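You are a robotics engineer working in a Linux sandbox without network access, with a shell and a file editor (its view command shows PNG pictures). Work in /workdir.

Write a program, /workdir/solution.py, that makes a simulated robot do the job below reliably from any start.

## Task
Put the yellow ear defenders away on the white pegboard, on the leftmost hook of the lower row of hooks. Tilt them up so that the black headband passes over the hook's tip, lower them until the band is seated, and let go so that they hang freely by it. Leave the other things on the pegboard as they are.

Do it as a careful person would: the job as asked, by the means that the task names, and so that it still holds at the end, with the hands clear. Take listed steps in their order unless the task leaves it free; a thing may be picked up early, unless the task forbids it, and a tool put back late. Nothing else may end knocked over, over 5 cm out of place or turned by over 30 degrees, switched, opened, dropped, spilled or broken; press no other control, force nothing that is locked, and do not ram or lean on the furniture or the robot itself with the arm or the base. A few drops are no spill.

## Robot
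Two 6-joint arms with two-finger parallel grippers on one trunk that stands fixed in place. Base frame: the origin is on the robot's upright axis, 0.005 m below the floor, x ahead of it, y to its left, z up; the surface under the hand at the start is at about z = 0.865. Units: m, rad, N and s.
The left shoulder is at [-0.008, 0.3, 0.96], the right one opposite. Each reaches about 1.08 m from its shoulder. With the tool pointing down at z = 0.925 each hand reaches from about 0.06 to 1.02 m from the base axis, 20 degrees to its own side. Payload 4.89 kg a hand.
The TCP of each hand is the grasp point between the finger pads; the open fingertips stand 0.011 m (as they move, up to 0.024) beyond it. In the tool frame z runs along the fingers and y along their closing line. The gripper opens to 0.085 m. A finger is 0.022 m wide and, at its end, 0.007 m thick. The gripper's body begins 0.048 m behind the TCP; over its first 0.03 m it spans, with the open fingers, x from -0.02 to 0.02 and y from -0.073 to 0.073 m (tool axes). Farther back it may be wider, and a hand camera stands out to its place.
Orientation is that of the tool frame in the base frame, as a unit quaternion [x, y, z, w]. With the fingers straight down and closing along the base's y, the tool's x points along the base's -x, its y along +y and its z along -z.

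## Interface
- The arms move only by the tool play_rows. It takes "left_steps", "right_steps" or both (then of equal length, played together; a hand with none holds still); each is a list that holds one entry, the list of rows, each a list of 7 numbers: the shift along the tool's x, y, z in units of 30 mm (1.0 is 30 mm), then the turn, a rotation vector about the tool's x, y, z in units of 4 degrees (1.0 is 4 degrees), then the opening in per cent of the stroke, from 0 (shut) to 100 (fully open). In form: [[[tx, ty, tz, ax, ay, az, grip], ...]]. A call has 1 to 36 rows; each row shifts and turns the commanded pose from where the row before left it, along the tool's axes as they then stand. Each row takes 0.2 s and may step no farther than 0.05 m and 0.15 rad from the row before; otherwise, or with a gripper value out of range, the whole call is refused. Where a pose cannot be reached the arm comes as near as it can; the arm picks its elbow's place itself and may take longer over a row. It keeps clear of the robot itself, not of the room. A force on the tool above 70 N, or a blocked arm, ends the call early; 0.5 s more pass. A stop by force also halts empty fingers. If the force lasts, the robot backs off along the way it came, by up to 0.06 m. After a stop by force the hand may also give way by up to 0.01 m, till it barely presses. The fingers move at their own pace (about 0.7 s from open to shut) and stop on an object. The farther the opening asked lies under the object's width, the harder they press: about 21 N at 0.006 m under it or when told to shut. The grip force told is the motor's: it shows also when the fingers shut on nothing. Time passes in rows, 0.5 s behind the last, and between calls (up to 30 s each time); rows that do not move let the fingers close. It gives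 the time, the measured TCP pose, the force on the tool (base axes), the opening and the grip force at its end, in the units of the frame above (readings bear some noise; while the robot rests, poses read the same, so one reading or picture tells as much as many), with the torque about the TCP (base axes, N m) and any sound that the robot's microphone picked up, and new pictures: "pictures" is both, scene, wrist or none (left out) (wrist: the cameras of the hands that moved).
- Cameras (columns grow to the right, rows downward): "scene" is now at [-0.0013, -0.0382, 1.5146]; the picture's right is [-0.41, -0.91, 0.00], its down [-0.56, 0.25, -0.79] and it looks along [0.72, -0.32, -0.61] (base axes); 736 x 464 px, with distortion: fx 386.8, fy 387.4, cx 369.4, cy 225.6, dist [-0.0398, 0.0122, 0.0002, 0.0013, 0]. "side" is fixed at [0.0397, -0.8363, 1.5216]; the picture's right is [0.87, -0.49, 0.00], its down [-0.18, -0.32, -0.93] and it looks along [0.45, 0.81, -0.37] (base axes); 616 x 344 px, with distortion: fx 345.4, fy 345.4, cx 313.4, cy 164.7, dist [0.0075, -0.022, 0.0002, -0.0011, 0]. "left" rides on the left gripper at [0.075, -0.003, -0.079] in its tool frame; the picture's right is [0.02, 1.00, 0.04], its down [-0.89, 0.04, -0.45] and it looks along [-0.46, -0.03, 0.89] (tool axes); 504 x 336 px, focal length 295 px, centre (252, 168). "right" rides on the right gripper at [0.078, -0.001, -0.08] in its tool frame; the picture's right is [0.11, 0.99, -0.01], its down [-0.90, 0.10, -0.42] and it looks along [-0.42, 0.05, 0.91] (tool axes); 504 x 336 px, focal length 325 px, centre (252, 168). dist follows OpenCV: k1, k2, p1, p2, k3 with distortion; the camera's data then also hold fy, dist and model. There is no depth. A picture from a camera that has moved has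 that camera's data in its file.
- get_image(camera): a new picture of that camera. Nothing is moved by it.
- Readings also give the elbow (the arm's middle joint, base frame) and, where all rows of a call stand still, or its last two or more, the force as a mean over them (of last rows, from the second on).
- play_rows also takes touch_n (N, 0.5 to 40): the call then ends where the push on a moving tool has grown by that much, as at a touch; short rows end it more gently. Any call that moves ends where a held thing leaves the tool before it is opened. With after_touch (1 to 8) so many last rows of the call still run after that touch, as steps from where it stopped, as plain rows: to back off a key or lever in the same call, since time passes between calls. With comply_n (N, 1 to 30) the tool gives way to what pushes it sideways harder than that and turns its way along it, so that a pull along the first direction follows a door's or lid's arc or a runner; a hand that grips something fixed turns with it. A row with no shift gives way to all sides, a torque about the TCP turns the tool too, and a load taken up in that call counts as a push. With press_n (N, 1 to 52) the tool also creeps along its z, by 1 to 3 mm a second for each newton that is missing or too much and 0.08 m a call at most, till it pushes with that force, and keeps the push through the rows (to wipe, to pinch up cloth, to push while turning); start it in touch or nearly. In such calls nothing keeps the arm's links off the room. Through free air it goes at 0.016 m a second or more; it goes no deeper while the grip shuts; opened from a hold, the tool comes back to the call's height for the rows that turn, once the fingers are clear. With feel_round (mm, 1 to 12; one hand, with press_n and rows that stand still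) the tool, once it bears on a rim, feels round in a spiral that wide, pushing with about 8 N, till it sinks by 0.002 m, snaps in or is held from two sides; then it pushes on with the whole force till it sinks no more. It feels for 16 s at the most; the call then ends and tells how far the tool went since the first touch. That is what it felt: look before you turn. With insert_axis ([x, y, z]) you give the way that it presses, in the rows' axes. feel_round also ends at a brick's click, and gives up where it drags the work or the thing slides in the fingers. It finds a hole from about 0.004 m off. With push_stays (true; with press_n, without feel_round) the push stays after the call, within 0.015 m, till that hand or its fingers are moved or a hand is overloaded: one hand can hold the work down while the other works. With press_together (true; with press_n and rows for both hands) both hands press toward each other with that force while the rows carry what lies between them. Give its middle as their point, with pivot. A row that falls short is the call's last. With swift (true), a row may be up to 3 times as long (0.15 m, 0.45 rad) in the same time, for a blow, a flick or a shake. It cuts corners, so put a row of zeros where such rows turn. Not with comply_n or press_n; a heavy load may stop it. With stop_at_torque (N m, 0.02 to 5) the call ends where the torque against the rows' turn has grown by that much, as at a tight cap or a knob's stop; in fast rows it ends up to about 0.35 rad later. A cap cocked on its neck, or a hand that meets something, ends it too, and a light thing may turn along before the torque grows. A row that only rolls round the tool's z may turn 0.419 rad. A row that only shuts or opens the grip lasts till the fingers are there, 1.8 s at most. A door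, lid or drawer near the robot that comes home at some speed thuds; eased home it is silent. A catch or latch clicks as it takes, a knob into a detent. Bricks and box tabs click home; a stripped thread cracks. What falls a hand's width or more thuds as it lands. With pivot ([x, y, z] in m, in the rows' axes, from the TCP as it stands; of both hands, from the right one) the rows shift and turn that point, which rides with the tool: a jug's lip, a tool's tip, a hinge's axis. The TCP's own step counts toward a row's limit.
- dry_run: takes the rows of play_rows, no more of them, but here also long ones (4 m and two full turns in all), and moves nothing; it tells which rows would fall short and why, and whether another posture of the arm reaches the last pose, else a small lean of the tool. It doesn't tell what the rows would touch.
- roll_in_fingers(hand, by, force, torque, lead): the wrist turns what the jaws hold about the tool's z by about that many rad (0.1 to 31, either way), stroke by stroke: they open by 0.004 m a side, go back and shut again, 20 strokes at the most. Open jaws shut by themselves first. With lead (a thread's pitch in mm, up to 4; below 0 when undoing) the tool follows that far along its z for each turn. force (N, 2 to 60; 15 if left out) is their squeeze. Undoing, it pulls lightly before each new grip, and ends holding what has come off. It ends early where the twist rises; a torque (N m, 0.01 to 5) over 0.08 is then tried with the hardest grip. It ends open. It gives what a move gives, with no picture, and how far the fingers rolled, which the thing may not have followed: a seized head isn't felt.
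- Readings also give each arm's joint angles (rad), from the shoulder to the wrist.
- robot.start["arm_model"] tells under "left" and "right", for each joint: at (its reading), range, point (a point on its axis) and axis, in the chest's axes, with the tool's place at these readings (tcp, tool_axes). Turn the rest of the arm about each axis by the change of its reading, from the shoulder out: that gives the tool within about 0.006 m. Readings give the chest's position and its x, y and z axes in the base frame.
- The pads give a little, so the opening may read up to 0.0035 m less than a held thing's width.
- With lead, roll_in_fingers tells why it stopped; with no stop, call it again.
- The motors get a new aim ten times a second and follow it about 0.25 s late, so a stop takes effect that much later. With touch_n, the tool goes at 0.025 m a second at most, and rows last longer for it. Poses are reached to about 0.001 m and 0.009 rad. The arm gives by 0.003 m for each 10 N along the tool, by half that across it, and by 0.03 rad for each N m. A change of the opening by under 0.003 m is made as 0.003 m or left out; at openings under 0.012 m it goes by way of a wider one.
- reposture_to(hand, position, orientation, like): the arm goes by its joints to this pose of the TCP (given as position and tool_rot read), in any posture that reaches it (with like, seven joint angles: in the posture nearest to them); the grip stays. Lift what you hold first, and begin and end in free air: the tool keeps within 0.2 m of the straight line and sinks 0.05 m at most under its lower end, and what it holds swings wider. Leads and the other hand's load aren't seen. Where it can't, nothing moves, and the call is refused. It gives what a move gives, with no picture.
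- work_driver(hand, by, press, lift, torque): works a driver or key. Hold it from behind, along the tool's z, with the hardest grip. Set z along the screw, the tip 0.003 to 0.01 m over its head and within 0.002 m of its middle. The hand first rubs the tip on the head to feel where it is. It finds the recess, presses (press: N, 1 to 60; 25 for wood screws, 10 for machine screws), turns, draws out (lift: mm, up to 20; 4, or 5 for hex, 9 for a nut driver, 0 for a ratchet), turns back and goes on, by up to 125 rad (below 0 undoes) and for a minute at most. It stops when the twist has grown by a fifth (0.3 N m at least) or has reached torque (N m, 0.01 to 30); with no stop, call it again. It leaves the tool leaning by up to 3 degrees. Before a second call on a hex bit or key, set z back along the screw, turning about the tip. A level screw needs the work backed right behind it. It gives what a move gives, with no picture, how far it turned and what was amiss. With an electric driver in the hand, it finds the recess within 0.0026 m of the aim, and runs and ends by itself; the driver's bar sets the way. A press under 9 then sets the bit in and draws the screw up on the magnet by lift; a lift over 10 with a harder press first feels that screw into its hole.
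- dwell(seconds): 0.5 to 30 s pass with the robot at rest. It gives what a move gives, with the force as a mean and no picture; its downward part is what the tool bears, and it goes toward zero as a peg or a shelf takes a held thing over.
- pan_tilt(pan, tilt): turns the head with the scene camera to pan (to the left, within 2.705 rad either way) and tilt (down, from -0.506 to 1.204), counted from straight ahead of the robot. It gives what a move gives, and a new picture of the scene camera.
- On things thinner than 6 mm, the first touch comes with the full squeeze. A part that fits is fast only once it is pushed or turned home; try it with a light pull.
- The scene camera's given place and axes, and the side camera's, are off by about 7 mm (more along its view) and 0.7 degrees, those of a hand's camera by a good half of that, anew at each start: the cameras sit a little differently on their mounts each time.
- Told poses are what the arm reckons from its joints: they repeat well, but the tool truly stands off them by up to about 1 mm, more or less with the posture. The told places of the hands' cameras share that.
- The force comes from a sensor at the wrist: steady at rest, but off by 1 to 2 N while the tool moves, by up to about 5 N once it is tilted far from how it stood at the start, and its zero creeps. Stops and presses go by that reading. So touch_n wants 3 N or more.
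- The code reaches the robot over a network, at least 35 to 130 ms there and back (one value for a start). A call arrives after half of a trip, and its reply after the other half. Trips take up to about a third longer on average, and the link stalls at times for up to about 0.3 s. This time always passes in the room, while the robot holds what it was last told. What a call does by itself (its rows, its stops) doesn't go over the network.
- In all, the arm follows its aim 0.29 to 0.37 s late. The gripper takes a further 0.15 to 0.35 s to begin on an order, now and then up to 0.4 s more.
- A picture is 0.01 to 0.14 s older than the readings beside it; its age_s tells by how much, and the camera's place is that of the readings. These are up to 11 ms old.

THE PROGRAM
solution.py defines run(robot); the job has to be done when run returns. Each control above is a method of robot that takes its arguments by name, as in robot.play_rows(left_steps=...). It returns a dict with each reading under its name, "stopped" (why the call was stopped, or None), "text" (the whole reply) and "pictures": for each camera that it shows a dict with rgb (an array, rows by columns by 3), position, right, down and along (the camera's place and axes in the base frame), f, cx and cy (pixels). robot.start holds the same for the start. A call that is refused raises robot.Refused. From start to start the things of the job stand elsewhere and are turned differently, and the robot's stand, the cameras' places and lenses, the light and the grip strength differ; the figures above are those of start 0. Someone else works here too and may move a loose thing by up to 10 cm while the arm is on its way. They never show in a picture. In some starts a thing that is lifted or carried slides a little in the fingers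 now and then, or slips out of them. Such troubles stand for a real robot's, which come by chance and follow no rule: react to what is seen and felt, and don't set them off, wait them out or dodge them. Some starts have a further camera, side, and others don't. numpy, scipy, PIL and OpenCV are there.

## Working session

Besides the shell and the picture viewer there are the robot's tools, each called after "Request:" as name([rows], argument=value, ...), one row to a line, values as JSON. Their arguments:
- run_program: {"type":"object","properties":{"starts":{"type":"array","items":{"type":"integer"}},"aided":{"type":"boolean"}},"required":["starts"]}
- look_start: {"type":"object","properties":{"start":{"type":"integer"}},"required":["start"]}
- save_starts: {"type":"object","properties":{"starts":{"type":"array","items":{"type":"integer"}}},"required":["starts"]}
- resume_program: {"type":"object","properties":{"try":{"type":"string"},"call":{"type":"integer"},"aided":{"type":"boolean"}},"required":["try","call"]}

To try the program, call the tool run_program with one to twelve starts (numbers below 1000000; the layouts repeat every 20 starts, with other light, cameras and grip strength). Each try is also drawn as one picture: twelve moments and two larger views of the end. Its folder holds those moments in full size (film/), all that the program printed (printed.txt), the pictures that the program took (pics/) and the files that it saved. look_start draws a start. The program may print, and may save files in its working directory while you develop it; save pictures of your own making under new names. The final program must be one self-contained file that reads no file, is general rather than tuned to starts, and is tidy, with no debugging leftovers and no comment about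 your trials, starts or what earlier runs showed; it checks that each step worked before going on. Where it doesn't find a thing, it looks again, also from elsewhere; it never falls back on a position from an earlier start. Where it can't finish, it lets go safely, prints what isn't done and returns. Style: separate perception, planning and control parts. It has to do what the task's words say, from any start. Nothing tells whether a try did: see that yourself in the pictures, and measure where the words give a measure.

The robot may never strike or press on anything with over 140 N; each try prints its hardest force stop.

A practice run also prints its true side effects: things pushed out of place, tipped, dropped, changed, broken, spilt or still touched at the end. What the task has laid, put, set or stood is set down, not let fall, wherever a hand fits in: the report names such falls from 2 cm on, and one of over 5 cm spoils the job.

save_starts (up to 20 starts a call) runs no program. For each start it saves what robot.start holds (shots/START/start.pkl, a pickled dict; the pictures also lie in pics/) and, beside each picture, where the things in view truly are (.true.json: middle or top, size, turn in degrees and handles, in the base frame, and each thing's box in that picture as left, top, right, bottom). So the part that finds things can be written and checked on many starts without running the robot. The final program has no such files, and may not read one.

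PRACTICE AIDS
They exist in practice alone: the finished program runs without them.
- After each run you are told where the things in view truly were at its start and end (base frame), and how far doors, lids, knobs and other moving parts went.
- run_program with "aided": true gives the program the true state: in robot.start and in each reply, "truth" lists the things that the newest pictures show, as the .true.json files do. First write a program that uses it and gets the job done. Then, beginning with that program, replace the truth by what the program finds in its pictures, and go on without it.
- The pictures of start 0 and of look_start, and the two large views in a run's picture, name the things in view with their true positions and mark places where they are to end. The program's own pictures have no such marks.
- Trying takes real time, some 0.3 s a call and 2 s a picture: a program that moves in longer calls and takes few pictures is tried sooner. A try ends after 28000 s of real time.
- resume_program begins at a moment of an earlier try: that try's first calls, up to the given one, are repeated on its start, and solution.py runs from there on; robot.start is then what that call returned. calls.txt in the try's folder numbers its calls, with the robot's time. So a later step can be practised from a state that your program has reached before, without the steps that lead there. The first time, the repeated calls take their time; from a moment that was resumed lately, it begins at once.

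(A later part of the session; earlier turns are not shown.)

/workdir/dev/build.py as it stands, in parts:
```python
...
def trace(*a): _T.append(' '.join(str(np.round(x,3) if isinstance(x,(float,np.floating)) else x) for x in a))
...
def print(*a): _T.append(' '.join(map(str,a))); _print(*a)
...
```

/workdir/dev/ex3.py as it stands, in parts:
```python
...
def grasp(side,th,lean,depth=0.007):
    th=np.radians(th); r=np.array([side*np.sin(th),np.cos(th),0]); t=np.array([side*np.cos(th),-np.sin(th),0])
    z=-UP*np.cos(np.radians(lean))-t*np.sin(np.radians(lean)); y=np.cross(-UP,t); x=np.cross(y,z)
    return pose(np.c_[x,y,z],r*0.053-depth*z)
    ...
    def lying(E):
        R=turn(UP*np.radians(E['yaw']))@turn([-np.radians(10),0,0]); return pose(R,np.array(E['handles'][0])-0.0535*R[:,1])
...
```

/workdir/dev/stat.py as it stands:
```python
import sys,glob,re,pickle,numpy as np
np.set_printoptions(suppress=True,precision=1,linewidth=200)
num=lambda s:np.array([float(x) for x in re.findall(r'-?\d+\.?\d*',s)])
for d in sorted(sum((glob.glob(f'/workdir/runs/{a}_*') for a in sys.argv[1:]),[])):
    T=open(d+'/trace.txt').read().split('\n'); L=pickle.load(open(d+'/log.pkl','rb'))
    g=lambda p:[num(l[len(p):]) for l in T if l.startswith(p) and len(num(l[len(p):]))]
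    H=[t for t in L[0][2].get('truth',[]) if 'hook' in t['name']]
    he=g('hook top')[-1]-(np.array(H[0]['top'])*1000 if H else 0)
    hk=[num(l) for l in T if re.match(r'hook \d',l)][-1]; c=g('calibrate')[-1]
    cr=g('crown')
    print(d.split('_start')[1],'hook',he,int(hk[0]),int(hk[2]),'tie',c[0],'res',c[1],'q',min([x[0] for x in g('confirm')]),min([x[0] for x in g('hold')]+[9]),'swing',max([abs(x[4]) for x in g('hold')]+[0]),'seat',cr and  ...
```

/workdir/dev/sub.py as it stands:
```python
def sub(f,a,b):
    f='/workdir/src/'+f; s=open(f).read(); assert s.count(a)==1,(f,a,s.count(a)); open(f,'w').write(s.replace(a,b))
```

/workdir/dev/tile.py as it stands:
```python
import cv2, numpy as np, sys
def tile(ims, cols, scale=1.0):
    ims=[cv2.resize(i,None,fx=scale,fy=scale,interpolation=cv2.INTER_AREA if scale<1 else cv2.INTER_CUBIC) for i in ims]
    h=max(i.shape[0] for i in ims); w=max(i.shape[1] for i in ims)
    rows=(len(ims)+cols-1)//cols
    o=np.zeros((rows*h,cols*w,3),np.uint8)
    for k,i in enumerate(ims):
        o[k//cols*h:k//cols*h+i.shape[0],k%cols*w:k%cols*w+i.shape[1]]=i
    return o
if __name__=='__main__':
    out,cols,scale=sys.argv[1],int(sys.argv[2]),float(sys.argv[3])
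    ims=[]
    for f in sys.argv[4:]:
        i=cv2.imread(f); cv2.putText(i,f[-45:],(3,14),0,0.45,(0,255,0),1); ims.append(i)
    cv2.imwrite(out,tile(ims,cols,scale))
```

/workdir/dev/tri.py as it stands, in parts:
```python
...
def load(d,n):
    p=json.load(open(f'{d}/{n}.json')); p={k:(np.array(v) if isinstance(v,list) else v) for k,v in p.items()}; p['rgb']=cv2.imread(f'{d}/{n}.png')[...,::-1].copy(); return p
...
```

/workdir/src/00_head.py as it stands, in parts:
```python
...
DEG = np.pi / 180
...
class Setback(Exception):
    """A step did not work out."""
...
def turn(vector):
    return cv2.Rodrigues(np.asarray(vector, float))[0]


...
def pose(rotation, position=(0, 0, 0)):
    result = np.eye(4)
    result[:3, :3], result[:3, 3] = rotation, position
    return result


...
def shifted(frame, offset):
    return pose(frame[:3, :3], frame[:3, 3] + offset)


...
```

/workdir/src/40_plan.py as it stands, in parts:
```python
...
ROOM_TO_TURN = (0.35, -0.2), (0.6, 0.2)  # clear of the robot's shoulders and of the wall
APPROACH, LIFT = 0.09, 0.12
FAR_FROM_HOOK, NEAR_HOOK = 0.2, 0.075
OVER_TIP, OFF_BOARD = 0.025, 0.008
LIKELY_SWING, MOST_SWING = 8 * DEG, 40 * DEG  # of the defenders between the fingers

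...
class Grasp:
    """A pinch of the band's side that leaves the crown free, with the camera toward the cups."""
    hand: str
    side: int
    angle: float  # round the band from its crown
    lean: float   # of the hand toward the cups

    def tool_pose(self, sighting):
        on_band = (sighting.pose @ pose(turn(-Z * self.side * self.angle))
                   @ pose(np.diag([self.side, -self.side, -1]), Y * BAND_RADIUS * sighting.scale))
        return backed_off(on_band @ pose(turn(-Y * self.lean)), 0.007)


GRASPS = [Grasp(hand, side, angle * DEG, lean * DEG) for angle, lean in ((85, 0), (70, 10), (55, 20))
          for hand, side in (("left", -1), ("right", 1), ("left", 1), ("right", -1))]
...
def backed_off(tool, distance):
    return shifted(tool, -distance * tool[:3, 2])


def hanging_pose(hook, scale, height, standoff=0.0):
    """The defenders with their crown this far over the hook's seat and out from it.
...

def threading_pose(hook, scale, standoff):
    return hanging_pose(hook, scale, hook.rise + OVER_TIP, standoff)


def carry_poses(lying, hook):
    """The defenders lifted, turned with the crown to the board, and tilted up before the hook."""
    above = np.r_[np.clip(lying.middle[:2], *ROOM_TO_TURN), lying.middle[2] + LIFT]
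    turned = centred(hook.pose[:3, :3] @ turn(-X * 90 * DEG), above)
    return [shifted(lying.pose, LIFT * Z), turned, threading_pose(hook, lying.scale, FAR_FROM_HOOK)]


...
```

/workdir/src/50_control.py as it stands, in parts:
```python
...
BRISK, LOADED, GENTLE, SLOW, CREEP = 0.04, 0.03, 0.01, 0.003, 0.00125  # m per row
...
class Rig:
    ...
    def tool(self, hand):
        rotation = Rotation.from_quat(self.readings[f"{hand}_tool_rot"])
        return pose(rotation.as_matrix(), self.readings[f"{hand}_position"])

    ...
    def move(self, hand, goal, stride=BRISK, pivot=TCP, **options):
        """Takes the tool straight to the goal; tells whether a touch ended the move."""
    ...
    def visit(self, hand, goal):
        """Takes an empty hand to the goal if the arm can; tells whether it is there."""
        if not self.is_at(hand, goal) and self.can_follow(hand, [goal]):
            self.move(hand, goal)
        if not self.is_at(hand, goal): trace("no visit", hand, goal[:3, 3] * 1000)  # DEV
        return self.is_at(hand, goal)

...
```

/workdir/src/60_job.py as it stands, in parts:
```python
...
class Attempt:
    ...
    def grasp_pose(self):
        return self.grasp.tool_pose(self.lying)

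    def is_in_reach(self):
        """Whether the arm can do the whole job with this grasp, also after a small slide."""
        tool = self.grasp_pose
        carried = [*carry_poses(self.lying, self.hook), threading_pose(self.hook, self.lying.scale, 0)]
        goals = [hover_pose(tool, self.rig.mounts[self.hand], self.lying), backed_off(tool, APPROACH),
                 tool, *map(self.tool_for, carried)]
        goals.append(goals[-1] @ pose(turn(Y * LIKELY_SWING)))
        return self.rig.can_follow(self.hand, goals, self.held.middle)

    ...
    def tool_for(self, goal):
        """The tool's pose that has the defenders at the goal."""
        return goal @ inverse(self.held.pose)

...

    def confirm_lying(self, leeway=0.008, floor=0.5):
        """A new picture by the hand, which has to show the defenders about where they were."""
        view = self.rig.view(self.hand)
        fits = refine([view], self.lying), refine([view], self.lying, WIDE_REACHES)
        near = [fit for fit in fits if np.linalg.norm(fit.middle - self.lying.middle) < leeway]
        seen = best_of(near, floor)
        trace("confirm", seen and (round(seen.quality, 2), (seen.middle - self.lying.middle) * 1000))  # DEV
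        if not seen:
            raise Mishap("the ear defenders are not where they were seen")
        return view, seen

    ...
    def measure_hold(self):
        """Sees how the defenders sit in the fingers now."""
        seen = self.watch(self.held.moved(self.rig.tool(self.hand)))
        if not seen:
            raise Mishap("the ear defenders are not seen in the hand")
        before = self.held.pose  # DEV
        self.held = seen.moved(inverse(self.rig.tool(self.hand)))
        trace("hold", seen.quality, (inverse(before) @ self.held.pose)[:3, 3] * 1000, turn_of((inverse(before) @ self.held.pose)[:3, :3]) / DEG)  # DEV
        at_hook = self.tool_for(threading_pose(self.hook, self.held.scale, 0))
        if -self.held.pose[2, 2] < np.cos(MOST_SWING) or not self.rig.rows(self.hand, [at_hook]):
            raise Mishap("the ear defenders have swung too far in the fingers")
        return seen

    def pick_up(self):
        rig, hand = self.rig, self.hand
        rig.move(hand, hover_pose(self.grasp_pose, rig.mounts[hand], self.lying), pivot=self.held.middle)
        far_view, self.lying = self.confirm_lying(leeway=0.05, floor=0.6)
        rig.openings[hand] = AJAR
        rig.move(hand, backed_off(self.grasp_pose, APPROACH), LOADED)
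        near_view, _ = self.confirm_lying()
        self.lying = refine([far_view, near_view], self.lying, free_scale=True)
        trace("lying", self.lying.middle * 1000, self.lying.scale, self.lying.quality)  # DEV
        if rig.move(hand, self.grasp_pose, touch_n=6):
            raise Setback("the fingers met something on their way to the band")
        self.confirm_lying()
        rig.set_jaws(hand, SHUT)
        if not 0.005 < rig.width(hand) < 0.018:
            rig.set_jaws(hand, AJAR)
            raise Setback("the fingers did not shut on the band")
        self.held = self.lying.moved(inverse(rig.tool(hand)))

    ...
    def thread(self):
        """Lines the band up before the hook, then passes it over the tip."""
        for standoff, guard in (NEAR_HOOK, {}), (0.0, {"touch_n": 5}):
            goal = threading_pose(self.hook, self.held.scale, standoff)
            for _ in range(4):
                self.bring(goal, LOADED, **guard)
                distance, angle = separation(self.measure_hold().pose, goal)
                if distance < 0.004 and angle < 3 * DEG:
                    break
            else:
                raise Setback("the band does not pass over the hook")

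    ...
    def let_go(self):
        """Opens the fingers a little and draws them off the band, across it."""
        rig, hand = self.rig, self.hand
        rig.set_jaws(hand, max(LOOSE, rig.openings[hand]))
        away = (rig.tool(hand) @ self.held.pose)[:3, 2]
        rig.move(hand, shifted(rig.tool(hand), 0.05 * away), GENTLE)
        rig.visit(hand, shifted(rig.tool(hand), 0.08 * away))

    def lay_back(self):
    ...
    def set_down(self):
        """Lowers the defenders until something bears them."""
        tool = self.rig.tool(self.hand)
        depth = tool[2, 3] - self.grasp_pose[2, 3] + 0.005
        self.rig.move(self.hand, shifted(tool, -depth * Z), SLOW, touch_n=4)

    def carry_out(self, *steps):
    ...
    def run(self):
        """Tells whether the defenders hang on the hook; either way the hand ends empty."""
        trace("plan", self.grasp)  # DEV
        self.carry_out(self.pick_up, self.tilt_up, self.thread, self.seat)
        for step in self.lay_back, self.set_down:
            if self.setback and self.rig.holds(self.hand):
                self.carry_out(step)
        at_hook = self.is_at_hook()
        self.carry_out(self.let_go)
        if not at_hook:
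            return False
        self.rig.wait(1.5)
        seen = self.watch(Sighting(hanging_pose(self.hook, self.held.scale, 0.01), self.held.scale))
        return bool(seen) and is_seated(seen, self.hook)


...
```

```bash
cd /workdir && python - <<'E'
import pickle,numpy as np
from scipy.spatial.transform import Rotation as R
for d in ['runs/017_start0','runs/017_start20']:
    L=pickle.load(open(d+'/log.pkl','rb')); print(d)
    bench=[t for t in L[0][2]['truth'] if 'ear' in t['name']][0]['centre'][2]-0.041
    c=0
    for i,(n,k,o) in enumerate(L):
        if n=='play_rows' and 'left_steps' in k and k['left_steps'][0][0]==[0]*7 and c<(14 if d[-2]=='t' else 6):
            c+=1
            M=R.from_quat(o['left_tool_rot']).as_matrix()
            E=[t for t in L[i+1][2]['truth'] if 'ear' in t['name']][0]
            yaw=np.degrees(np.arctan2(M[1,0],M[0,0]))-E['yaw']
            im=[x[2] for x in L[i+2:i+6] if x[0]=='get_image']
            E2=im and [t for t in im[0]['truth'] if 'ear' in t['name']][0]
            t=[x[2] for x in L[:i] if x[0]=='play_rows'][-2]
            print(' th %.0f touch z %.1f F %.1f | z %.1f Fz %.1f w %.1f ->'%((yaw-180)%360,(t['left_position'][2]-bench)*1000,t['left_contact_force'][2],(o['left_position'][2]-bench)*1000,o['left_contact_force'][2],o['left_width']*1000),im and (im[0]['left_width'],E2['tilt']))
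E
grep -h "^touch" runs/017_start21/trace.txt | tr '\n' ' '; grep -v "dry\|get_image" runs/017_start0/trace.txt | tail -8 | cut -c1-170
```

```text
runs/017_start0
 th 42 touch z 25.1 F 1.2 | z 27.3 Fz -0.1 w 11.2 -> (0.0112, 3)
 th 50 touch z 24.7 F 0.7 | z 27.3 Fz 0.8 w 12.4 -> (0.0116, 5)
 th 90 touch z 53.2 F 0.5 | z 55.5 Fz 0.3 w 50.8 -> []
 th 44 touch z 27.0 F 1.1 | z 29.4 Fz -0.3 w 11.2 -> []
 th 35 touch z 25.6 F 1.5 | z 27.6 Fz 0.0 w 12.4 -> (0.016, 26)
 th 42 touch z 25.1 F 1.1 | z 26.9 Fz 0.7 w 11.2 -> (0.0112, 3)
 th 45 touch z 24.9 F 1.1 | z 27.0 Fz 0.9 w 11.6 -> []
 th 90 touch z 52.5 F 0.9 | z 54.6 Fz 0.5 w 50.8 -> (0.0528, 6)
 th 44 touch z 27.2 F 0.9 | z 29.4 Fz 0.0 w 11.2 -> (0.0112, 2)
 th 35 touch z 25.6 F 0.9 | z 27.7 Fz 0.4 w 12.0 -> (0.012, 3)
 th 43 touch z 25.0 F 1.2 | z 27.3 Fz 0.4 w 11.2 -> (0.0112, 3)
 th 49 touch z 24.9 F 1.3 | z 27.0 Fz 0.4 w 12.0 -> (0.0116, 5)
 th 90 touch z 53.0 F 0.8 | z 55.6 Fz 0.3 w 50.8 -> (0.0508, 0)
runs/017_start20
 th 41 touch z 25.7 F 0.9 | z 27.5 Fz -0.9 w 11.2 -> (0.0112, 13)
 th 42 touch z 25.3 F -0.2 | z 27.4 Fz -0.3 w 11.2 -> (0.0112, 7)
 th 90 touch z 53.9 F 0.4 | z 56.2 Fz -0.4 w 50.8 -> (0.0508, 1)
 th 43 touch z 26.8 F 0.0 | z 29.1 Fz -0.5 w 11.2 -> (0.0112, 1)
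 th 41 touch z 25.4 F -0.2 | z 27.5 Fz 0.0 w 11.2 -> (0.0112, 2)
 th 42 touch z 25.4 F 0.2 | z 27.6 Fz -0.3 w 11.2 -> (0.0112, 18)
touch 2.55 touch 1.974 touch 2.244 touch 4.036 touch 4.423 touch 3.351 touch 2.384 touch -1.454 touch 4.271 touch 5.823 touch 2.138 touch 0.011 touch 1.928 touch 3.244 touch 3.976 touch 2.993 touch 0.164 touch -1.557 touch 4.088 touch 3.927 touch 2.039 touch 2.683 touch 4.741   [270] play_rows 440.5 left 4 [0.3629, -0.0878, 1.0398] F[-0.9, 0.4, -2.4] w0.0508 
  [271] dwell 446.1 {'seconds': 5}
short left 0.061 0.004
short left 0.061 0.004
  [273] dwell 447.7 {'seconds': 1}
  [274] play_rows 449.4 left 3 [0.3629, -0.0878, 1.0395] F[-1.1, 0.2, -0.4] w0.0596 
short left 0.017 0.004
short left 0.017 0.004
```

```bash
cd /workdir && grep -v "dry\|get_image\|confirm" runs/017_start0/trace.txt | grep -B2 "held thing\|^short" | cut -c1-150 | head -40
```

```text
touch 6.325
  [84] play_rows 136.0 left 3 [0.3419, -0.0758, 0.9205] F[-1.5, -0.6, 0.3] w0.0508 
  [86] play_rows 137.5 left 4 [0.3422, -0.0766, 1.0381] F[-0.7, -0.1, -0.1] w0.0 stopped in row 4 (left hand): the held thing left the tool; the comma
--
touch 5.522
  [102] play_rows 169.3 left 3 [0.3281, 0.0277, 0.8944] F[-1.0, 0.1, -0.3] w0.0112 
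  [104] play_rows 171.0 left 4 [0.3279, 0.0278, 1.014] F[-0.8, 0.4, -0.9] w0.0 stopped in row 4 (left hand): the held thing left the tool; the comman
--
  [123] dwell 207.6 {'seconds': 5}
  [125] play_rows 209.2 left 4 [0.337, 0.032, 0.953] F[-0.7, 0.2, 0.2] w0.0156 
  [126] play_rows 209.8 left 2 [0.3371, 0.0322, 0.9519] F[-0.3, 0.2, 0.3] w0.0 stopped in row 1 (left hand): the held thing left the tool; the comman
--
touch 4.613
  [160] play_rows 267.7 left 3 [0.3207, 0.0182, 0.892] F[-1.2, 0.3, 0.9] w0.0116 
  [162] play_rows 269.3 left 4 [0.3221, 0.019, 1.0116] F[-1.0, 0.2, -0.5] w0.0 stopped in row 4 (left hand): the held thing left the tool; the comman
--
  [270] play_rows 440.5 left 4 [0.3629, -0.0878, 1.0398] F[-0.9, 0.4, -2.4] w0.0508 
  [271] dwell 446.1 {'seconds': 5}
short left 0.061 0.004
short left 0.061 0.004
  [273] dwell 447.7 {'seconds': 1}
  [274] play_rows 449.4 left 3 [0.3629, -0.0878, 1.0395] F[-1.1, 0.2, -0.4] w0.0596 
short left 0.017 0.004
short left 0.017 0.004
```

```bash
cd /workdir/dev && python - <<'E'
from sub import sub
P='40_plan.py'; J='60_job.py'
sub(P,'''APPROACH, LIFT = 0.09, 0.12
''','''APPROACH, LIFT = 0.09, 0.12
HEIGHT_DOUBT, OFF_BENCH = 0.012, 0.0015
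''')
sub(P,'''OVER_TIP, OFF_BOARD = 0.025, 0.008
''','''OVER_TIP, OFF_BOARD, FINGER_ROOM = 0.025, 0.008, 0.01
''')
sub(P,'''    """A pinch of the band's side that leaves the crown free, with the camera toward the cups."""
    hand: str
    side: int
    angle: float  # round the band from its crown
    lean: float   # of the hand toward the cups
''','''    """A pinch of the band that leaves its crown free, with the camera toward the cups.

    The nearer the crown, the less the cups' weight twists the band between the pads.
    """
    hand: str
    side: int
    angle: float  # round the band from its crown
''')
sub(P,'''pose(turn(-Y * self.lean)), 0.007)''','''pose(turn(-Y * 10 * DEG)), 0.007)''')
sub(P,'''GRASPS = [Grasp(hand, side, angle * DEG, lean * DEG) for angle, lean in ((85, 0), (70, 10), (55, 20))''','''GRASPS = [Grasp(hand, side, angle * DEG) for angle in (45, 60, 80)''')
sub(P,'''def threading_pose(hook, scale, standoff):
    return hanging_pose(hook, scale, hook.rise + OVER_TIP, standoff)
''','''def threading_pose(hook, scale, standoff, side=0):
    """The defenders high enough to pass the tip, with room for the fingers on the given side."""
    return shifted(hanging_pose(hook, scale, hook.rise + OVER_TIP, standoff),
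                   side * FINGER_ROOM * hook.pose[:3, 0])
''')
sub(J,'''        carried = [*carry_poses(self.lying, self.hook), threading_pose(self.hook, self.lying.scale, 0)]
''','''        carried = [*carry_poses(self.lying, self.hook), self.over_hook()]
''')
sub(J,'''    def is_in_reach(self):''','''    def over_hook(self, standoff=0.0):
        return threading_pose(self.hook, self.held.scale, standoff, self.grasp.side)

    def is_in_reach(self):''')
sub(J,'''self.tool_for(threading_pose(self.hook, self.held.scale, 0))''','''self.tool_for(self.over_hook())''')
sub(J,'''goal = threading_pose(self.hook, self.held.scale, standoff)''','''goal = self.over_hook(standoff)''')
sub(J,'''    def pick_up(self):
        rig, hand = self.rig, self.hand
''','''    def approach(self):
        """Brings the fingers over the band, measuring the defenders on the way."""
        rig, hand = self.rig, self.hand
''')
sub(J,'''        if rig.move(hand, self.grasp_pose, touch_n=6):
            raise Setback("the fingers met something on their way to the band")
        self.confirm_lying()
''','''
    def pick_up(self):
        """Feels for the bench beside the band, and shuts the fingers just over it."""
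        rig, hand, goal = self.rig, self.hand, self.grasp_pose
        if rig.move(hand, shifted(goal, HEIGHT_DOUBT * Z), touch_n=6):
            raise Setback("the fingers met something on their way to the band")
        if rig.move(hand, shifted(goal, -HEIGHT_DOUBT * Z), SLOW, touch_n=4):
            trace("touch", (rig.tool(hand)[2, 3] - goal[2, 3]) * 1000)  # DEV
            goal = shifted(goal, (rig.tool(hand)[2, 3] - goal[2, 3] + OFF_BENCH) * Z)
        rig.move(hand, goal)
        self.confirm_lying()
''')
sub(J,'''leeway=0.008, floor=0.5''','''leeway=0.01, floor=0.5''')
sub(J,'''        """Opens the fingers a little and draws them off the band, across it."""''','''        """Opens the fingers a little and draws them back off the band."""''')
sub(J,'''        away = (rig.tool(hand) @ self.held.pose)[:3, 2]
        rig.move(hand, shifted(rig.tool(hand), 0.05 * away), GENTLE)
        rig.visit(hand, shifted(rig.tool(hand), 0.08 * away))
''','''        rig.move(hand, backed_off(rig.tool(hand), 0.06), GENTLE)
        rig.visit(hand, backed_off(rig.tool(hand), 0.07))
''')
sub(J,'''self.grasp_pose[2, 3] + 0.005''','''self.grasp_pose[2, 3] + HEIGHT_DOUBT''')
sub(J,'''self.carry_out(self.pick_up,''','''self.carry_out(self.approach, self.pick_up,''')
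E
cat t10.py; cd ..; python dev/build.py
```

```text
from load import *
from collections import Counter
rng=np.random.default_rng(0)
class Fake:
    class Refused(Exception): pass
    def dry_run(s,**k): s.n=len(list(k.values())[0][0]); return {'text':''}
for s in range(20):
    r=pickle.load(open(f'../shots/{s}/start.pkl','rb')); T=json.load(open(f'../shots/{s}/pics/000_scene.true.json'))['things']+json.load(open(f'../shots/{s}/pics/000_side.true.json'))['things']
    E=[t for t in T if 'ear' in t['name']][0]; H=[t for t in T if 'hook' in t['name']][0]
    F=Fake(); F.start=r; rig=Rig(F); rig.readings=dict(r)
    for h in OUTWARD:
        a=rig.arms[h]; q=a.follow(next(straight_ways(rig.tool(h),PARKED[h],0.05,TCP)),a.zero)
        rig.readings[h+'_joint angles']=np.insert(q,2,0); rig.readings[h+'_position']=PARKED[h][:3,3]; rig.readings[h+'_tool_rot']=[0,1,0,0]
    R=upright((H['yaw']+90)*DEG); hk=Hook(pose(R,H['top']-R@[0,.0042,.0338]),0.044,0.017); C=Counter(); N=[]
    out=[]
    for an,le in ((85,0),(85,10),(70,15),(55,25)):
        o=[]
        for h,sd in (("left", -1), ("right", 1), ("left", 1), ("right", -1)):
            G=Grasp(h,sd,an*DEG,le*DEG); best=-9
            for sw in range(0,46,3):
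                goals=[G.tool_pose(Sighting(threading_pose(hk,1,d)))@pose(turn(Y*sw*DEG)) for d in (0.2,-0.003)]
                if not rig.rows(h,goals,0.1,TCP): break
                best=sw
            o.append(best)
        out.append(o)
    print(s,H['top'],out)
```

```bash
cd /workdir/dev && cat load.py | head -20; python - <<'E'
s=open('t10.py').read()
s=s.replace("for an,le in ((85,0),(85,10),(70,15),(55,25)):","for an in 45,60,80:").replace("an*DEG,le*DEG","an*DEG").replace("hk,1,d)","hk,1,d,sd)")
open('t10.py','w').write(s)
E
python t10.py
```

```text
import glob,pickle,numpy as np,json,time,sys
np.set_printoptions(suppress=True,precision=2,linewidth=200)
QUIET=[False]
def trace(*a):
    if not QUIET[0]: print('   ',*[np.round(x,3) if isinstance(x,(float,np.floating)) else x for x in a])
for _f in sorted(glob.glob('/workdir/src/[0-9]*.py')): exec(compile(open(_f).read(),_f,'exec'))
from tile import tile
def thing(r,n): return ([t for t in r['truth'] if n in t['name']] or [None])[0]
def tool(r,h): return pose(Rotation.from_quat(r[h+'_tool_rot']).as_matrix(),r[h+'_position'])
def mk(r,cam=None,err={}):
    cam=cam or list(r['pictures'])[0]
    v=View(cam,r['pictures'][cam],err.get(cam,np.zeros(6)))
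    for h in OUTWARD: hide_gripper(v,tool(r,h),r[h+'_width'])
    return v
def overlay(v,s,text=''):
    im=np.ascontiguousarray(np.clip(v.rgb[...,::-1],0,255).astype(np.uint8))
    im[cv2.morphologyEx(v.hidden,cv2.MORPH_GRADIENT,np.ones((2,2)))>0]=(0,0,255)
    if s is not None:
        _,px,_,ins,_=outline(v,s)
        for p,c in zip(px,ins): cv2.circle(im,tuple(np.round(p).astype(int)),1,(0,255,0) if c==1 else (255,0,0),-1)
0 [0.918, 0.017, 1.327] [[33, 27, -9, -9], [36, 30, -9, -9], [42, 39, 27, -9]]
1 [0.998, -0.035, 1.32] [[-9, 6, -9, -9], [-9, 12, -9, -9], [6, 21, -9, -9]]
2 [0.935, 0.036, 1.332] [[30, 18, -9, -9], [33, 24, -9, -9], [39, 30, 21, -9]]
3 [0.937, 0.083, 1.327] [[33, 9, 45, -9], [39, 15, 36, -9], [45, 24, 30, -9]]
4 [0.969, 0.177, 1.327] [[36, -9, 45, -9], [39, -9, 39, -9], [45, -9, 36, -9]]
5 [0.963, 0.223, 1.325] [[42, -9, 45, -9], [45, -9, 45, -9], [45, -9, 42, -9]]
6 [0.919, 0.075, 1.317] [[42, 18, 45, -9], [42, 24, 45, -9], [45, 30, 39, -9]]
7 [0.971, 0.103, 1.321] [[33, -9, 39, -9], [36, -9, 36, -9], [39, -9, 33, -9]]
8 [0.936, 0.033, 1.329] [[30, 18, -9, -9], [33, 24, -9, -9], [39, 30, 21, -9]]
9 [0.974, 0.031, 1.314] [[18, 9, -9, -9], [24, 15, -9, -9], [33, 24, -9, -9]]
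10 [0.928, -0.004, 1.312] [[30, 30, -9, -9], [33, 33, -9, -9], [39, 42, -9, -9]]
11 [0.94, 0.149, 1.314] [[42, -9, 45, -9], [45, -9, 45, -9], [45, -9, 42, -9]]
12 [0.942, 0.038, 1.314] [[30, 18, -9, -9], [36, 24, -9, -9], [42, 30, 24, -9]]
13 [0.922, -0.015, 1.319] [[30, 30, -9, -9], [33, 36, -9, -9], [39, 42, -9, 24]]
14 [0.939, -0.036, 1.316] [[21, 30, -9, -9], [27, 33, -9, -9], [33, 42, -9, -9]]
15 [0.94, -0.065, 1.322] [[15, 33, -9, -9], [21, 36, -9, -9], [27, 42, -9, 27]]
16 [0.95, 0.04, 1.313] [[27, 18, -9, -9], [33, 24, -9, -9], [39, 30, -9, -9]]
17 [0.931, 0.054, 1.326] [[33, 18, -9, -9], [36, 24, 36, -9], [42, 30, 30, -9]]
18 [0.928, 0.088, 1.313] [[42, 12, 45, -9], [45, 18, 45, -9], [45, 27, 39, -9]]
19 [0.935, 0.05, 1.321] [[33, 15, 45, -9], [36, 21, 36, -9], [42, 30, 30, -9]]
```

Request:
run_program(starts=[0,2,20,21,14,16], aided=true)

```text
start 0: the program ran to its end; ended at 125 s after 82 calls; force stops 0; side effects: none; picture: runs/018_start0/film.png
truly, at the start (base frame, m): ear defenders middle [0.392, -0.265, 0.906], turned -14.0 degrees; bottom left pegboard hook top [0.918, 0.017, 1.327], turned -90.0 degrees
truly, at the end (base frame, m): ear defenders middle [0.905, 0.02, 1.242], turned -91.0 degrees; bottom left pegboard hook top [0.918, 0.017, 1.327], turned -90.0 degrees
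truly, parts that move: parts scale tare button slides from 0 (shut) to 2 (open) mm: -0 at the start, -0 to -0 on the way, -0 at the end; top right small parts cabinet drawer slides from 0 (shut) to 125 (open) mm: 0 at the start, 0 to 0 on the way, 0 at the end; second right small parts cabinet drawer slides from 0 (shut) to 125 (open) mm: 0 at the start, 0 to 0 on the way, 0 at the end; first aid cabinet door turns from 0 (shut) to 105 (open) degrees: 0 at the start, 0 to 0 on the way, 0 at the end; top middle small parts cabinet drawer slides from 0 (shut) to 125 (open) mm: 0 at the start, 0 to 0 on the way, 0 at the end; third right small parts cabinet drawer slides from 0 (shut) to 125 (open) mm: 0 at the start, 0 to 0 on the way, 0 at the end; second middle small parts cabinet drawer slides from 0 (shut) to 125 (open) mm: 0 at the start, 0 to 0 on the way, 0 at the end; bottom right small parts cabinet drawer slides from 0 (shut) to 125 (open) mm: 0 at the start, 0 to 0 on the way, 0 at the end
Setback: the ear defenders are not where they were seen.
Done: the ear defenders hang by their band on the hook.

start 2: the program ran to its end; ended at 108 s after 65 calls; force stops 0; side effects: none; picture: runs/018_start2/film.png
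truly, at the start (base frame, m): ear defenders middle [0.347, 0.013, 0.911], turned 135.0 degrees; bottom left pegboard hook top [0.935, 0.036, 1.332], turned -88.0 degrees
truly, at the end (base frame, m): ear defenders middle [0.923, 0.036, 1.248], turned -88.0 degrees; bottom left pegboard hook top [0.935, 0.036, 1.332], turned -88.0 degrees
truly, parts that move: parts scale tare button slides from 0 (shut) to 2 (open) mm: -0 at the start, -0 to -0 on the way, -0 at the end; top right small parts cabinet drawer slides from 0 (shut) to 125 (open) mm: 0 at the start, 0 to 0 on the way, 0 at the end; second right small parts cabinet drawer slides from 0 (shut) to 125 (open) mm: 0 at the start, 0 to 0 on the way, 0 at the end; first aid cabinet door turns from 0 (shut) to 105 (open) degrees: 0 at the start, 0 to 0 on the way, 0 at the end; top middle small parts cabinet drawer slides from 0 (shut) to 125 (open) mm: 0 at the start, 0 to 0 on the way, 0 at the end; third right small parts cabinet drawer slides from 0 (shut) to 125 (open) mm: 0 at the start, 0 to 0 on the way, 0 at the end; second middle small parts cabinet drawer slides from 0 (shut) to 125 (open) mm: 0 at the start, 0 to 0 on the way, 0 at the end; bottom right small parts cabinet drawer slides from 0 (shut) to 125 (open) mm: 0 at the start, 0 to 0 on the way, 0 at the end
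Done: the ear defenders hang by their band on the hook.

start 20: the program ran to its end; ended at 191 s after 119 calls; force stops 0; side effects: none; picture: runs/018_start20/film.png
truly, at the start (base frame, m): ear defenders middle [0.392, -0.265, 0.906], turned -14.0 degrees; bottom left pegboard hook top [0.918, 0.017, 1.327], turned -90.0 degrees
truly, at the end (base frame, m): ear defenders middle [0.905, 0.022, 1.242], turned -92.0 degrees; bottom left pegboard hook top [0.918, 0.017, 1.327], turned -90.0 degrees
truly, parts that move: parts scale tare button slides from 0 (shut) to 2 (open) mm: -0 at the start, -0 to -0 on the way, -0 at the end; top right small parts cabinet drawer slides from 0 (shut) to 125 (open) mm: 0 at the start, 0 to 0 on the way, 0 at the end; second right small parts cabinet drawer slides from 0 (shut) to 125 (open) mm: 0 at the start, 0 to 0 on the way, 0 at the end; first aid cabinet door turns from 0 (shut) to 105 (open) degrees: 0 at the start, 0 to 0 on the way, 0 at the end; top middle small parts cabinet drawer slides from 0 (shut) to 125 (open) mm: 0 at the start, 0 to 0 on the way, 0 at the end; third right small parts cabinet drawer slides from 0 (shut) to 125 (open) mm: 0 at the start, 0 to 0 on the way, 0 at the end; second middle small parts cabinet drawer slides from 0 (shut) to 125 (open) mm: 0 at the start, 0 to 0 on the way, 0 at the end; bottom right small parts cabinet drawer slides from 0 (shut) to 125 (open) mm: 0 at the start, 0 to 0 on the way, 0 at the end
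Setback: the band does not pass over the hook.
Done: the ear defenders hang by their band on the hook.

start 21: the program ran to its end; ended at 103 s after 65 calls; force stops 0; side effects: none; picture: runs/018_start21/film.png
truly, at the start (base frame, m): ear defenders middle [0.349, -0.094, 0.9], turned 153.0 degrees; bottom left pegboard hook top [0.998, -0.035, 1.32], turned -97.0 degrees
truly, at the end (base frame, m): ear defenders middle [0.986, -0.031, 1.236], turned -97.0 degrees; bottom left pegboard hook top [0.998, -0.035, 1.32], turned -97.0 degrees
truly, parts that move: parts scale tare button slides from 0 (shut) to 2 (open) mm: -0 at the start, -0 to -0 on the way, -0 at the end; top right small parts cabinet drawer slides from 0 (shut) to 125 (open) mm: 0 at the start, 0 to 0 on the way, 0 at the end; second right small parts cabinet drawer slides from 0 (shut) to 125 (open) mm: 0 at the start, 0 to 0 on the way, 0 at the end; first aid cabinet door turns from 0 (shut) to 105 (open) degrees: 0 at the start, 0 to 0 on the way, 0 at the end; top middle small parts cabinet drawer slides from 0 (shut) to 125 (open) mm: 0 at the start, 0 to 0 on the way, 0 at the end; third right small parts cabinet drawer slides from 0 (shut) to 125 (open) mm: 0 at the start, 0 to 0 on the way, 0 at the end; second middle small parts cabinet drawer slides from 0 (shut) to 125 (open) mm: 0 at the start, 0 to 0 on the way, 0 at the end; bottom right small parts cabinet drawer slides from 0 (shut) to 125 (open) mm: 0 at the start, 0 to 0 on the way, 0 at the end
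Done: the ear defenders hang by their band on the hook.

start 14: the program ran to its end; ended at 151 s after 87 calls; force stops 0; side effects: none; picture: runs/018_start14/film.png
truly, at the start (base frame, m): ear defenders middle [0.358, -0.31, 0.896], turned 18.0 degrees; bottom left pegboard hook top [0.939, -0.036, 1.316], turned -94.0 degrees
truly, at the end (base frame, m): ear defenders middle [0.927, -0.031, 1.232], turned -94.0 degrees; bottom left pegboard hook top [0.939, -0.036, 1.316], turned -94.0 degrees
truly, parts that move: parts scale tare button slides from 0 (shut) to 2 (open) mm: -0 at the start, -0 to -0 on the way, -0 at the end; top right small parts cabinet drawer slides from 0 (shut) to 125 (open) mm: 0 at the start, 0 to 0 on the way, 0 at the end; second right small parts cabinet drawer slides from 0 (shut) to 125 (open) mm: 0 at the start, 0 to 0 on the way, 0 at the end; first aid cabinet door turns from 0 (shut) to 105 (open) degrees: 0 at the start, 0 to 0 on the way, 0 at the end; top middle small parts cabinet drawer slides from 0 (shut) to 125 (open) mm: 0 at the start, 0 to 0 on the way, 0 at the end; third right small parts cabinet drawer slides from 0 (shut) to 125 (open) mm: 0 at the start, 0 to 0 on the way, 0 at the end; second middle small parts cabinet drawer slides from 0 (shut) to 125 (open) mm: 0 at the start, 0 to 0 on the way, 0 at the end; bottom right small parts cabinet drawer slides from 0 (shut) to 125 (open) mm: 0 at the start, 0 to 0 on the way, 0 at the end
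Setback: the ear defenders slipped out of the fingers.
Done: the ear defenders hang by their band on the hook.

start 16: the program ran to its end; ended at 100 s after 65 calls; force stops 0; side effects: none; picture: runs/018_start16/film.png
truly, at the start (base frame, m): ear defenders middle [0.306, 0.074, 0.892], turned -178.0 degrees; bottom left pegboard hook top [0.95, 0.04, 1.313], turned -86.0 degrees
truly, at the end (base frame, m): ear defenders middle [0.937, 0.04, 1.229], turned -86.0 degrees; bottom left pegboard hook top [0.95, 0.04, 1.313], turned -86.0 degrees
truly, parts that move: top right small parts cabinet drawer slides from 0 (shut) to 125 (open) mm: 0 at the start, 0 to 0 on the way, 0 at the end; parts scale tare button slides from 0 (shut) to 2 (open) mm: -0 at the start, -0 to -0 on the way, -0 at the end; second right small parts cabinet drawer slides from 0 (shut) to 125 (open) mm: 0 at the start, 0 to 0 on the way, 0 at the end; third right small parts cabinet drawer slides from 0 (shut) to 125 (open) mm: 0 at the start, 0 to 0 on the way, 0 at the end; first aid cabinet door turns from 0 (shut) to 105 (open) degrees: 0 at the start, 0 to 0 on the way, 0 at the end; top middle small parts cabinet drawer slides from 0 (shut) to 125 (open) mm: 0 at the start, 0 to 0 on the way, 0 at the end; second middle small parts cabinet drawer slides from 0 (shut) to 125 (open) mm: 0 at the start, 0 to 0 on the way, 0 at the end; bottom right small parts cabinet drawer slides from 0 (shut) to 125 (open) mm: 0 at the start, 0 to 0 on the way, 0 at the end
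Done: the ear defenders hang by their band on the hook.
```

```bash
cd /workdir && python dev/stat.py 018; grep -h "^plan\|^touch" runs/018_*/trace.txt | cut -c1-60 | tr '\n' ' '; echo; sed -n '/^plan/,$p' runs/018_start20/trace.txt | grep -v "dry\|get_image" | head -48 | cut -c1-140
```

```text
0 hook [ 0.6 -0.3  1. ] 2 46 tie 0.069 res 0.165 q 0.86 0.84 swing 9.3 seat [ 2.9 14.1 31.4] end [ 3.6 11.3 31.2 -3.8] 0.828
14 hook [-0.5 -0.6  0. ] 2 46 tie 0.15 res 0.153 q 0.75 0.922 swing 11.8 seat [ 3.3 12.5 32.8] end [ 4.4 10.2 32.3 -6.3] 0.904
16 hook [-1.2 -0.9 -0.4] 2 44 tie 0.173 res 0.203 q 0.84 0.878 swing 2.4 seat [-1.7 12.8 31. ] end [ 1.2 11.1 31.2 -1.1] 0.931
2 hook [-1.1 -0.4 -1. ] 2 44 tie 0.08 res 0.207 q 0.87 0.919 swing 2.4 seat [-2.7 14.2 30.1] end [ 0.6 12.2 30.9 -0.8] 0.944
20 hook [-1.  -0.2  0. ] 2 46 tie 0.073 res 0.225 q 0.87 0.806 swing 19.1 seat [ 2.5 14.7 31.5] end [ 3.8 11.  32.7 -6. ] 0.877
21 hook [0.  0.4 2.4] 2 44 tie 0.046 res 0.177 q 0.8 0.887 swing 4.4 seat [ 2.2 11.7 28.8] end [ 2.8 10.  31.1 -3.9] 0.923
plan Grasp(hand='left', side=-1, angle=0.7853981633974483) plan Grasp(hand='right', side=1, angle=0.7853981633974483) touch 3.831 plan Grasp(hand='right', side=1, angle=0.7853981633974483) touch 2.834 plan Grasp(hand='right', side=1, angle=0.7853981633974483) touch 4.396 plan Grasp(hand='left', side=-1, angle=0.7853981633974483) touch -2.021 plan Grasp(hand='left', side=-1, angle=0.7853981633974483) touch -1.563 plan Grasp(hand='left', side=-1, angle=0.7853981633974483) touch -5.321 plan Grasp(hand='right', side=1, angle=0.7853981633974483) touch -4.174 plan Grasp(hand='right', side=1, angle=0.7853981633974483) touch -0.386 
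plan Grasp(hand='left', side=-1, angle=0.7853981633974483)
  [30] play_rows 47.6 left 24 [0.3414, -0.2858, 1.0532] F[-0.4, 0.1, -0.5] w0.0852 
confirm (0.9, array([ 9.6,  4. , 15.3]))
  [32] play_rows 49.4 left 5 [0.362, -0.1783, 0.9882] F[-0.4, -0.2, 0.0] w0.0337 
confirm (0.9, array([ 0.2,  0.7, -0.8]))
lying [ 390.3 -268.3  902.7] 1.008 0.905
  [34] play_rows 53.5 left 3 [0.3723, -0.1838, 0.9076] F[-0.3, -0.2, 0.1] w0.0337 
  [35] play_rows 55.7 left 8 [0.3722, -0.1838, 0.8909] F[-0.5, -0.2, 0.4] w0.0337 stopped in row 8 (left hand): the force on the tool change
touch -5.321
  [36] play_rows 56.6 left 1 [0.3724, -0.1839, 0.8919] F[-0.2, -0.1, -0.3] w0.0337 
confirm (0.87, array([ 0.5, -1. , -0.9]))
  [38] play_rows 58.6 left 3 [0.3723, -0.1839, 0.8919] F[-1.0, 0.0, -0.4] w0.0112 
  [39] play_rows 60.1 left 4 [0.3718, -0.1839, 1.0118] F[-0.5, 0.1, -3.3] w0.0112 
  [40] play_rows 63.8 left 15 [0.4689, -0.1623, 1.0268] F[-0.8, 0.1, -3.0] w0.0112 
  [41] play_rows 67.8 left 16 [0.7158, 0.0567, 1.3507] F[-1.1, 2.4, -5.6] w0.0112 
  [43] play_rows 71.7 right 15 [0.7203, -0.1942, 1.2876] F[-1.7, 1.9, 0.0] w0.0852 
hold 0.849 [-5.  -3.   2.4] [ 19.1 -19.9   4. ]
  [46] play_rows 75.1 left 6 [0.845, 0.057, 1.3572] F[-1.3, 2.9, -4.5] w0.0109 
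hold 0.935 [0.9 1.1 3.3] [-1.3 -0.9 -0.2]
  [49] play_rows 76.2 left 1 [0.8476, 0.0592, 1.3545] F[-0.9, 2.5, -4.2] w0.0109 
hold 0.909 [0.8 0.1 3.8] [-2.7  2.7  0.3]
  [52] play_rows 77.2 left 1 [0.8511, 0.0603, 1.3545] F[-1.4, 2.7, -4.4] w0.0109 
hold 0.905 [0.1 0.1 0.3] [ 0.1 -0.1  0.1]
  [55] play_rows 80.9 left 3 [0.9103, 0.0579, 1.3557] F[-2.6, 2.2, -3.3] w0.0109 stopped in row 3 (left hand): the force on the tool changed
hold 0.888 [ 0.3 -0.1 -0.2] [ 0.4  0.1 -0. ]
  [58] play_rows 82.0 left 1 [0.9102, 0.0574, 1.3551] F[-2.2, 1.2, -3.4] w0.0109 stopped in row 1 (left hand): the force on the tool changed
hold 0.902 [-0.5 -0.1  0. ] [-0.  -0.1  0.2]
  [61] play_rows 83.2 left 1 [0.9099, 0.0581, 1.3547] F[-2.0, 2.3, -4.0] w0.0109 stopped in row 1 (left hand): the force on the tool changed
hold 0.907 [ 0.   0.3 -0.2] [ 0.1  0.1 -0.1]
  [64] play_rows 84.3 left 1 [0.91, 0.0578, 1.3545] F[-2.5, 1.4, -3.8] w0.0109 stopped in row 1 (left hand): the force on the tool changed b
hold 0.894 [-0.  -0.   0.2] [-0.1 -0.3 -0. ]
Setback: the band does not pass over the hook.
  [67] dwell 86.5 {'seconds': 1.5}
  [68] play_rows 87.4 left 1 [0.9099, 0.058, 1.3544] F[-2.3, 1.2, -4.1] w0.0109 
  [69] play_rows 95.5 left 19 [0.7268, 0.0488, 1.3551] F[-0.5, 2.6, -4.3] w0.0109 
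  [70] play_rows 99.7 left 17 [0.4726, -0.1709, 1.015] F[0.1, 0.9, -1.0] w0.0112 
  [71] play_rows 103.3 left 15 [0.3794, -0.1826, 1.0007] F[0.3, -1.2, -2.5] w0.0112 
  [72] play_rows 111.2 left 36 [0.3801, -0.1842, 0.8921] F[0.0, -1.1, -1.7] w0.0112 
  [73] play_rows 112.3 left 3 [0.38, -0.184, 0.8921] F[0.0, -0.9, -2.1] w0.0112 stopped in row 3 (left hand): the force on the tool changed 
  [74] play_rows 114.0 left 3 [0.3798, -0.1849, 0.8923] F[-0.7, -1.2, 1.5] w0.024 
  [75] play_rows 116.1 left 7 [0.397, -0.1694, 0.9476] F[-0.2, -0.4, -0.9] w0.024 
  [77] play_rows 117.4 left 2 [0.4166, -0.1512, 1.013] F[-0.1, -0.7, -0.6] w0.024 
  [79] play_rows 122.5 left 22 [0.3262, 0.5993, 1.3796] F[-0.2, -0.4, 0.0] w0.0852 
  [81] play_rows 126.5 right 15 [0.3299, -0.5996, 1.3803] F[-0.3, 0.5, 0.0] w0.0852 
  [82] pan_tilt 127.5 {'pan': 0, 'tilt': 0.85}
found [ 382.4 -269.3  888.3] 0.993
plan Grasp(hand='right', side=1, angle=0.7853981633974483)
  [84] play_rows 136.8 right 18 [0.4265, -0.2735, 1.0487] F[-0.4, -0.5, -0.1] w0.0852 
```

View /workdir/runs/018_start20/film.png

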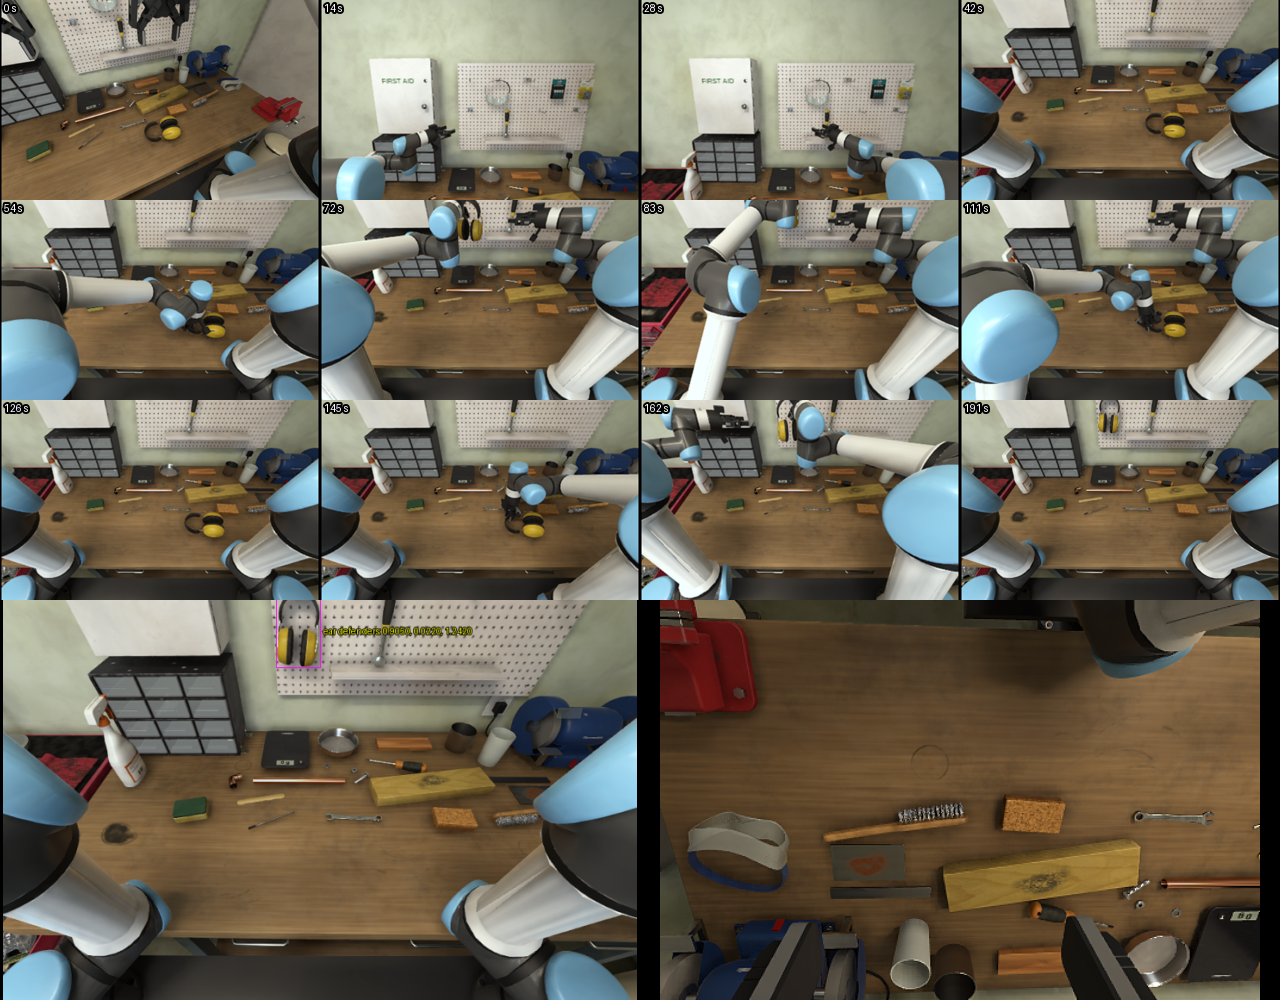

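```bash
cd /workdir && python - <<'E'
import pickle,numpy as np,cv2,sys
sys.path.insert(0,'dev')
from tile import tile
L=pickle.load(open('runs/018_start20/log.pkl','rb'))
ims=[]
for i in (56,57,109,110):
    for j in range(i,i+4):
        if L[j][0]=='get_image':
            c=L[j][1]['camera']; ims.append(np.ascontiguousarray(np.array(L[j][2]['pictures'][c]['rgb'],np.uint8)[...,::-1])); break
cv2.imwrite('dev/a.png',tile(ims,2,1.4))
print(L[55][2]['text'][:900]); print(L[52][2]['left_moment'],L[55][2]['left_moment'],L[58][2]['left_moment'])
E
```

```text
clock: 80.9
left_position: [0.9103, 0.0579, 1.3557]
left_tool_rot: [0.278, 0.748, 0.313, 0.515]
left_contact_force: [-2.6, 2.2, -3.3]
left_moment: [0.06, -0.3, -0.35]
left_width: 0.0109
left_grasp_force: 40.8
left_joint angles: [0.398, 0.834, 0.0, 0.527, 2.602, 2.135, -0.721]
left_elbow: [0.3482, 0.2919, 1.2459]
right_position: [0.7203, -0.1949, 1.2876]
right_tool_rot: [-0.333, 0.689, 0.285, 0.577]
right_contact_force: [-1.7, 2.1, 0.3]
right_moment: [-0.06, -0.09, -0.31]
right_width: 0.0852
right_grasp_force: 0.0
right_joint angles: [-0.192, 0.225, 0.0, 1.707, 3.136, 0.499, -0.318]
right_elbow: [0.1548, -0.431, 1.3741]
left joints allow a turn about the tool's z of: [2.269, -3.665]
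chest position: [0.0, -0.0001, 0.96]
chest axes: [[1.0, -0.0001, 0.0001], [0.0001, 1.0, 0.0001], [-0.0001, -0.0001, 1.0]]
head pan, tilt: [0.0, 0.85]
stopped in row 3 (left hand): the force on the tool changed
[0.1, -0.31, -0.34] [0.06, -0.3, -0.35] [0.07, -0.3, -0.27]
```

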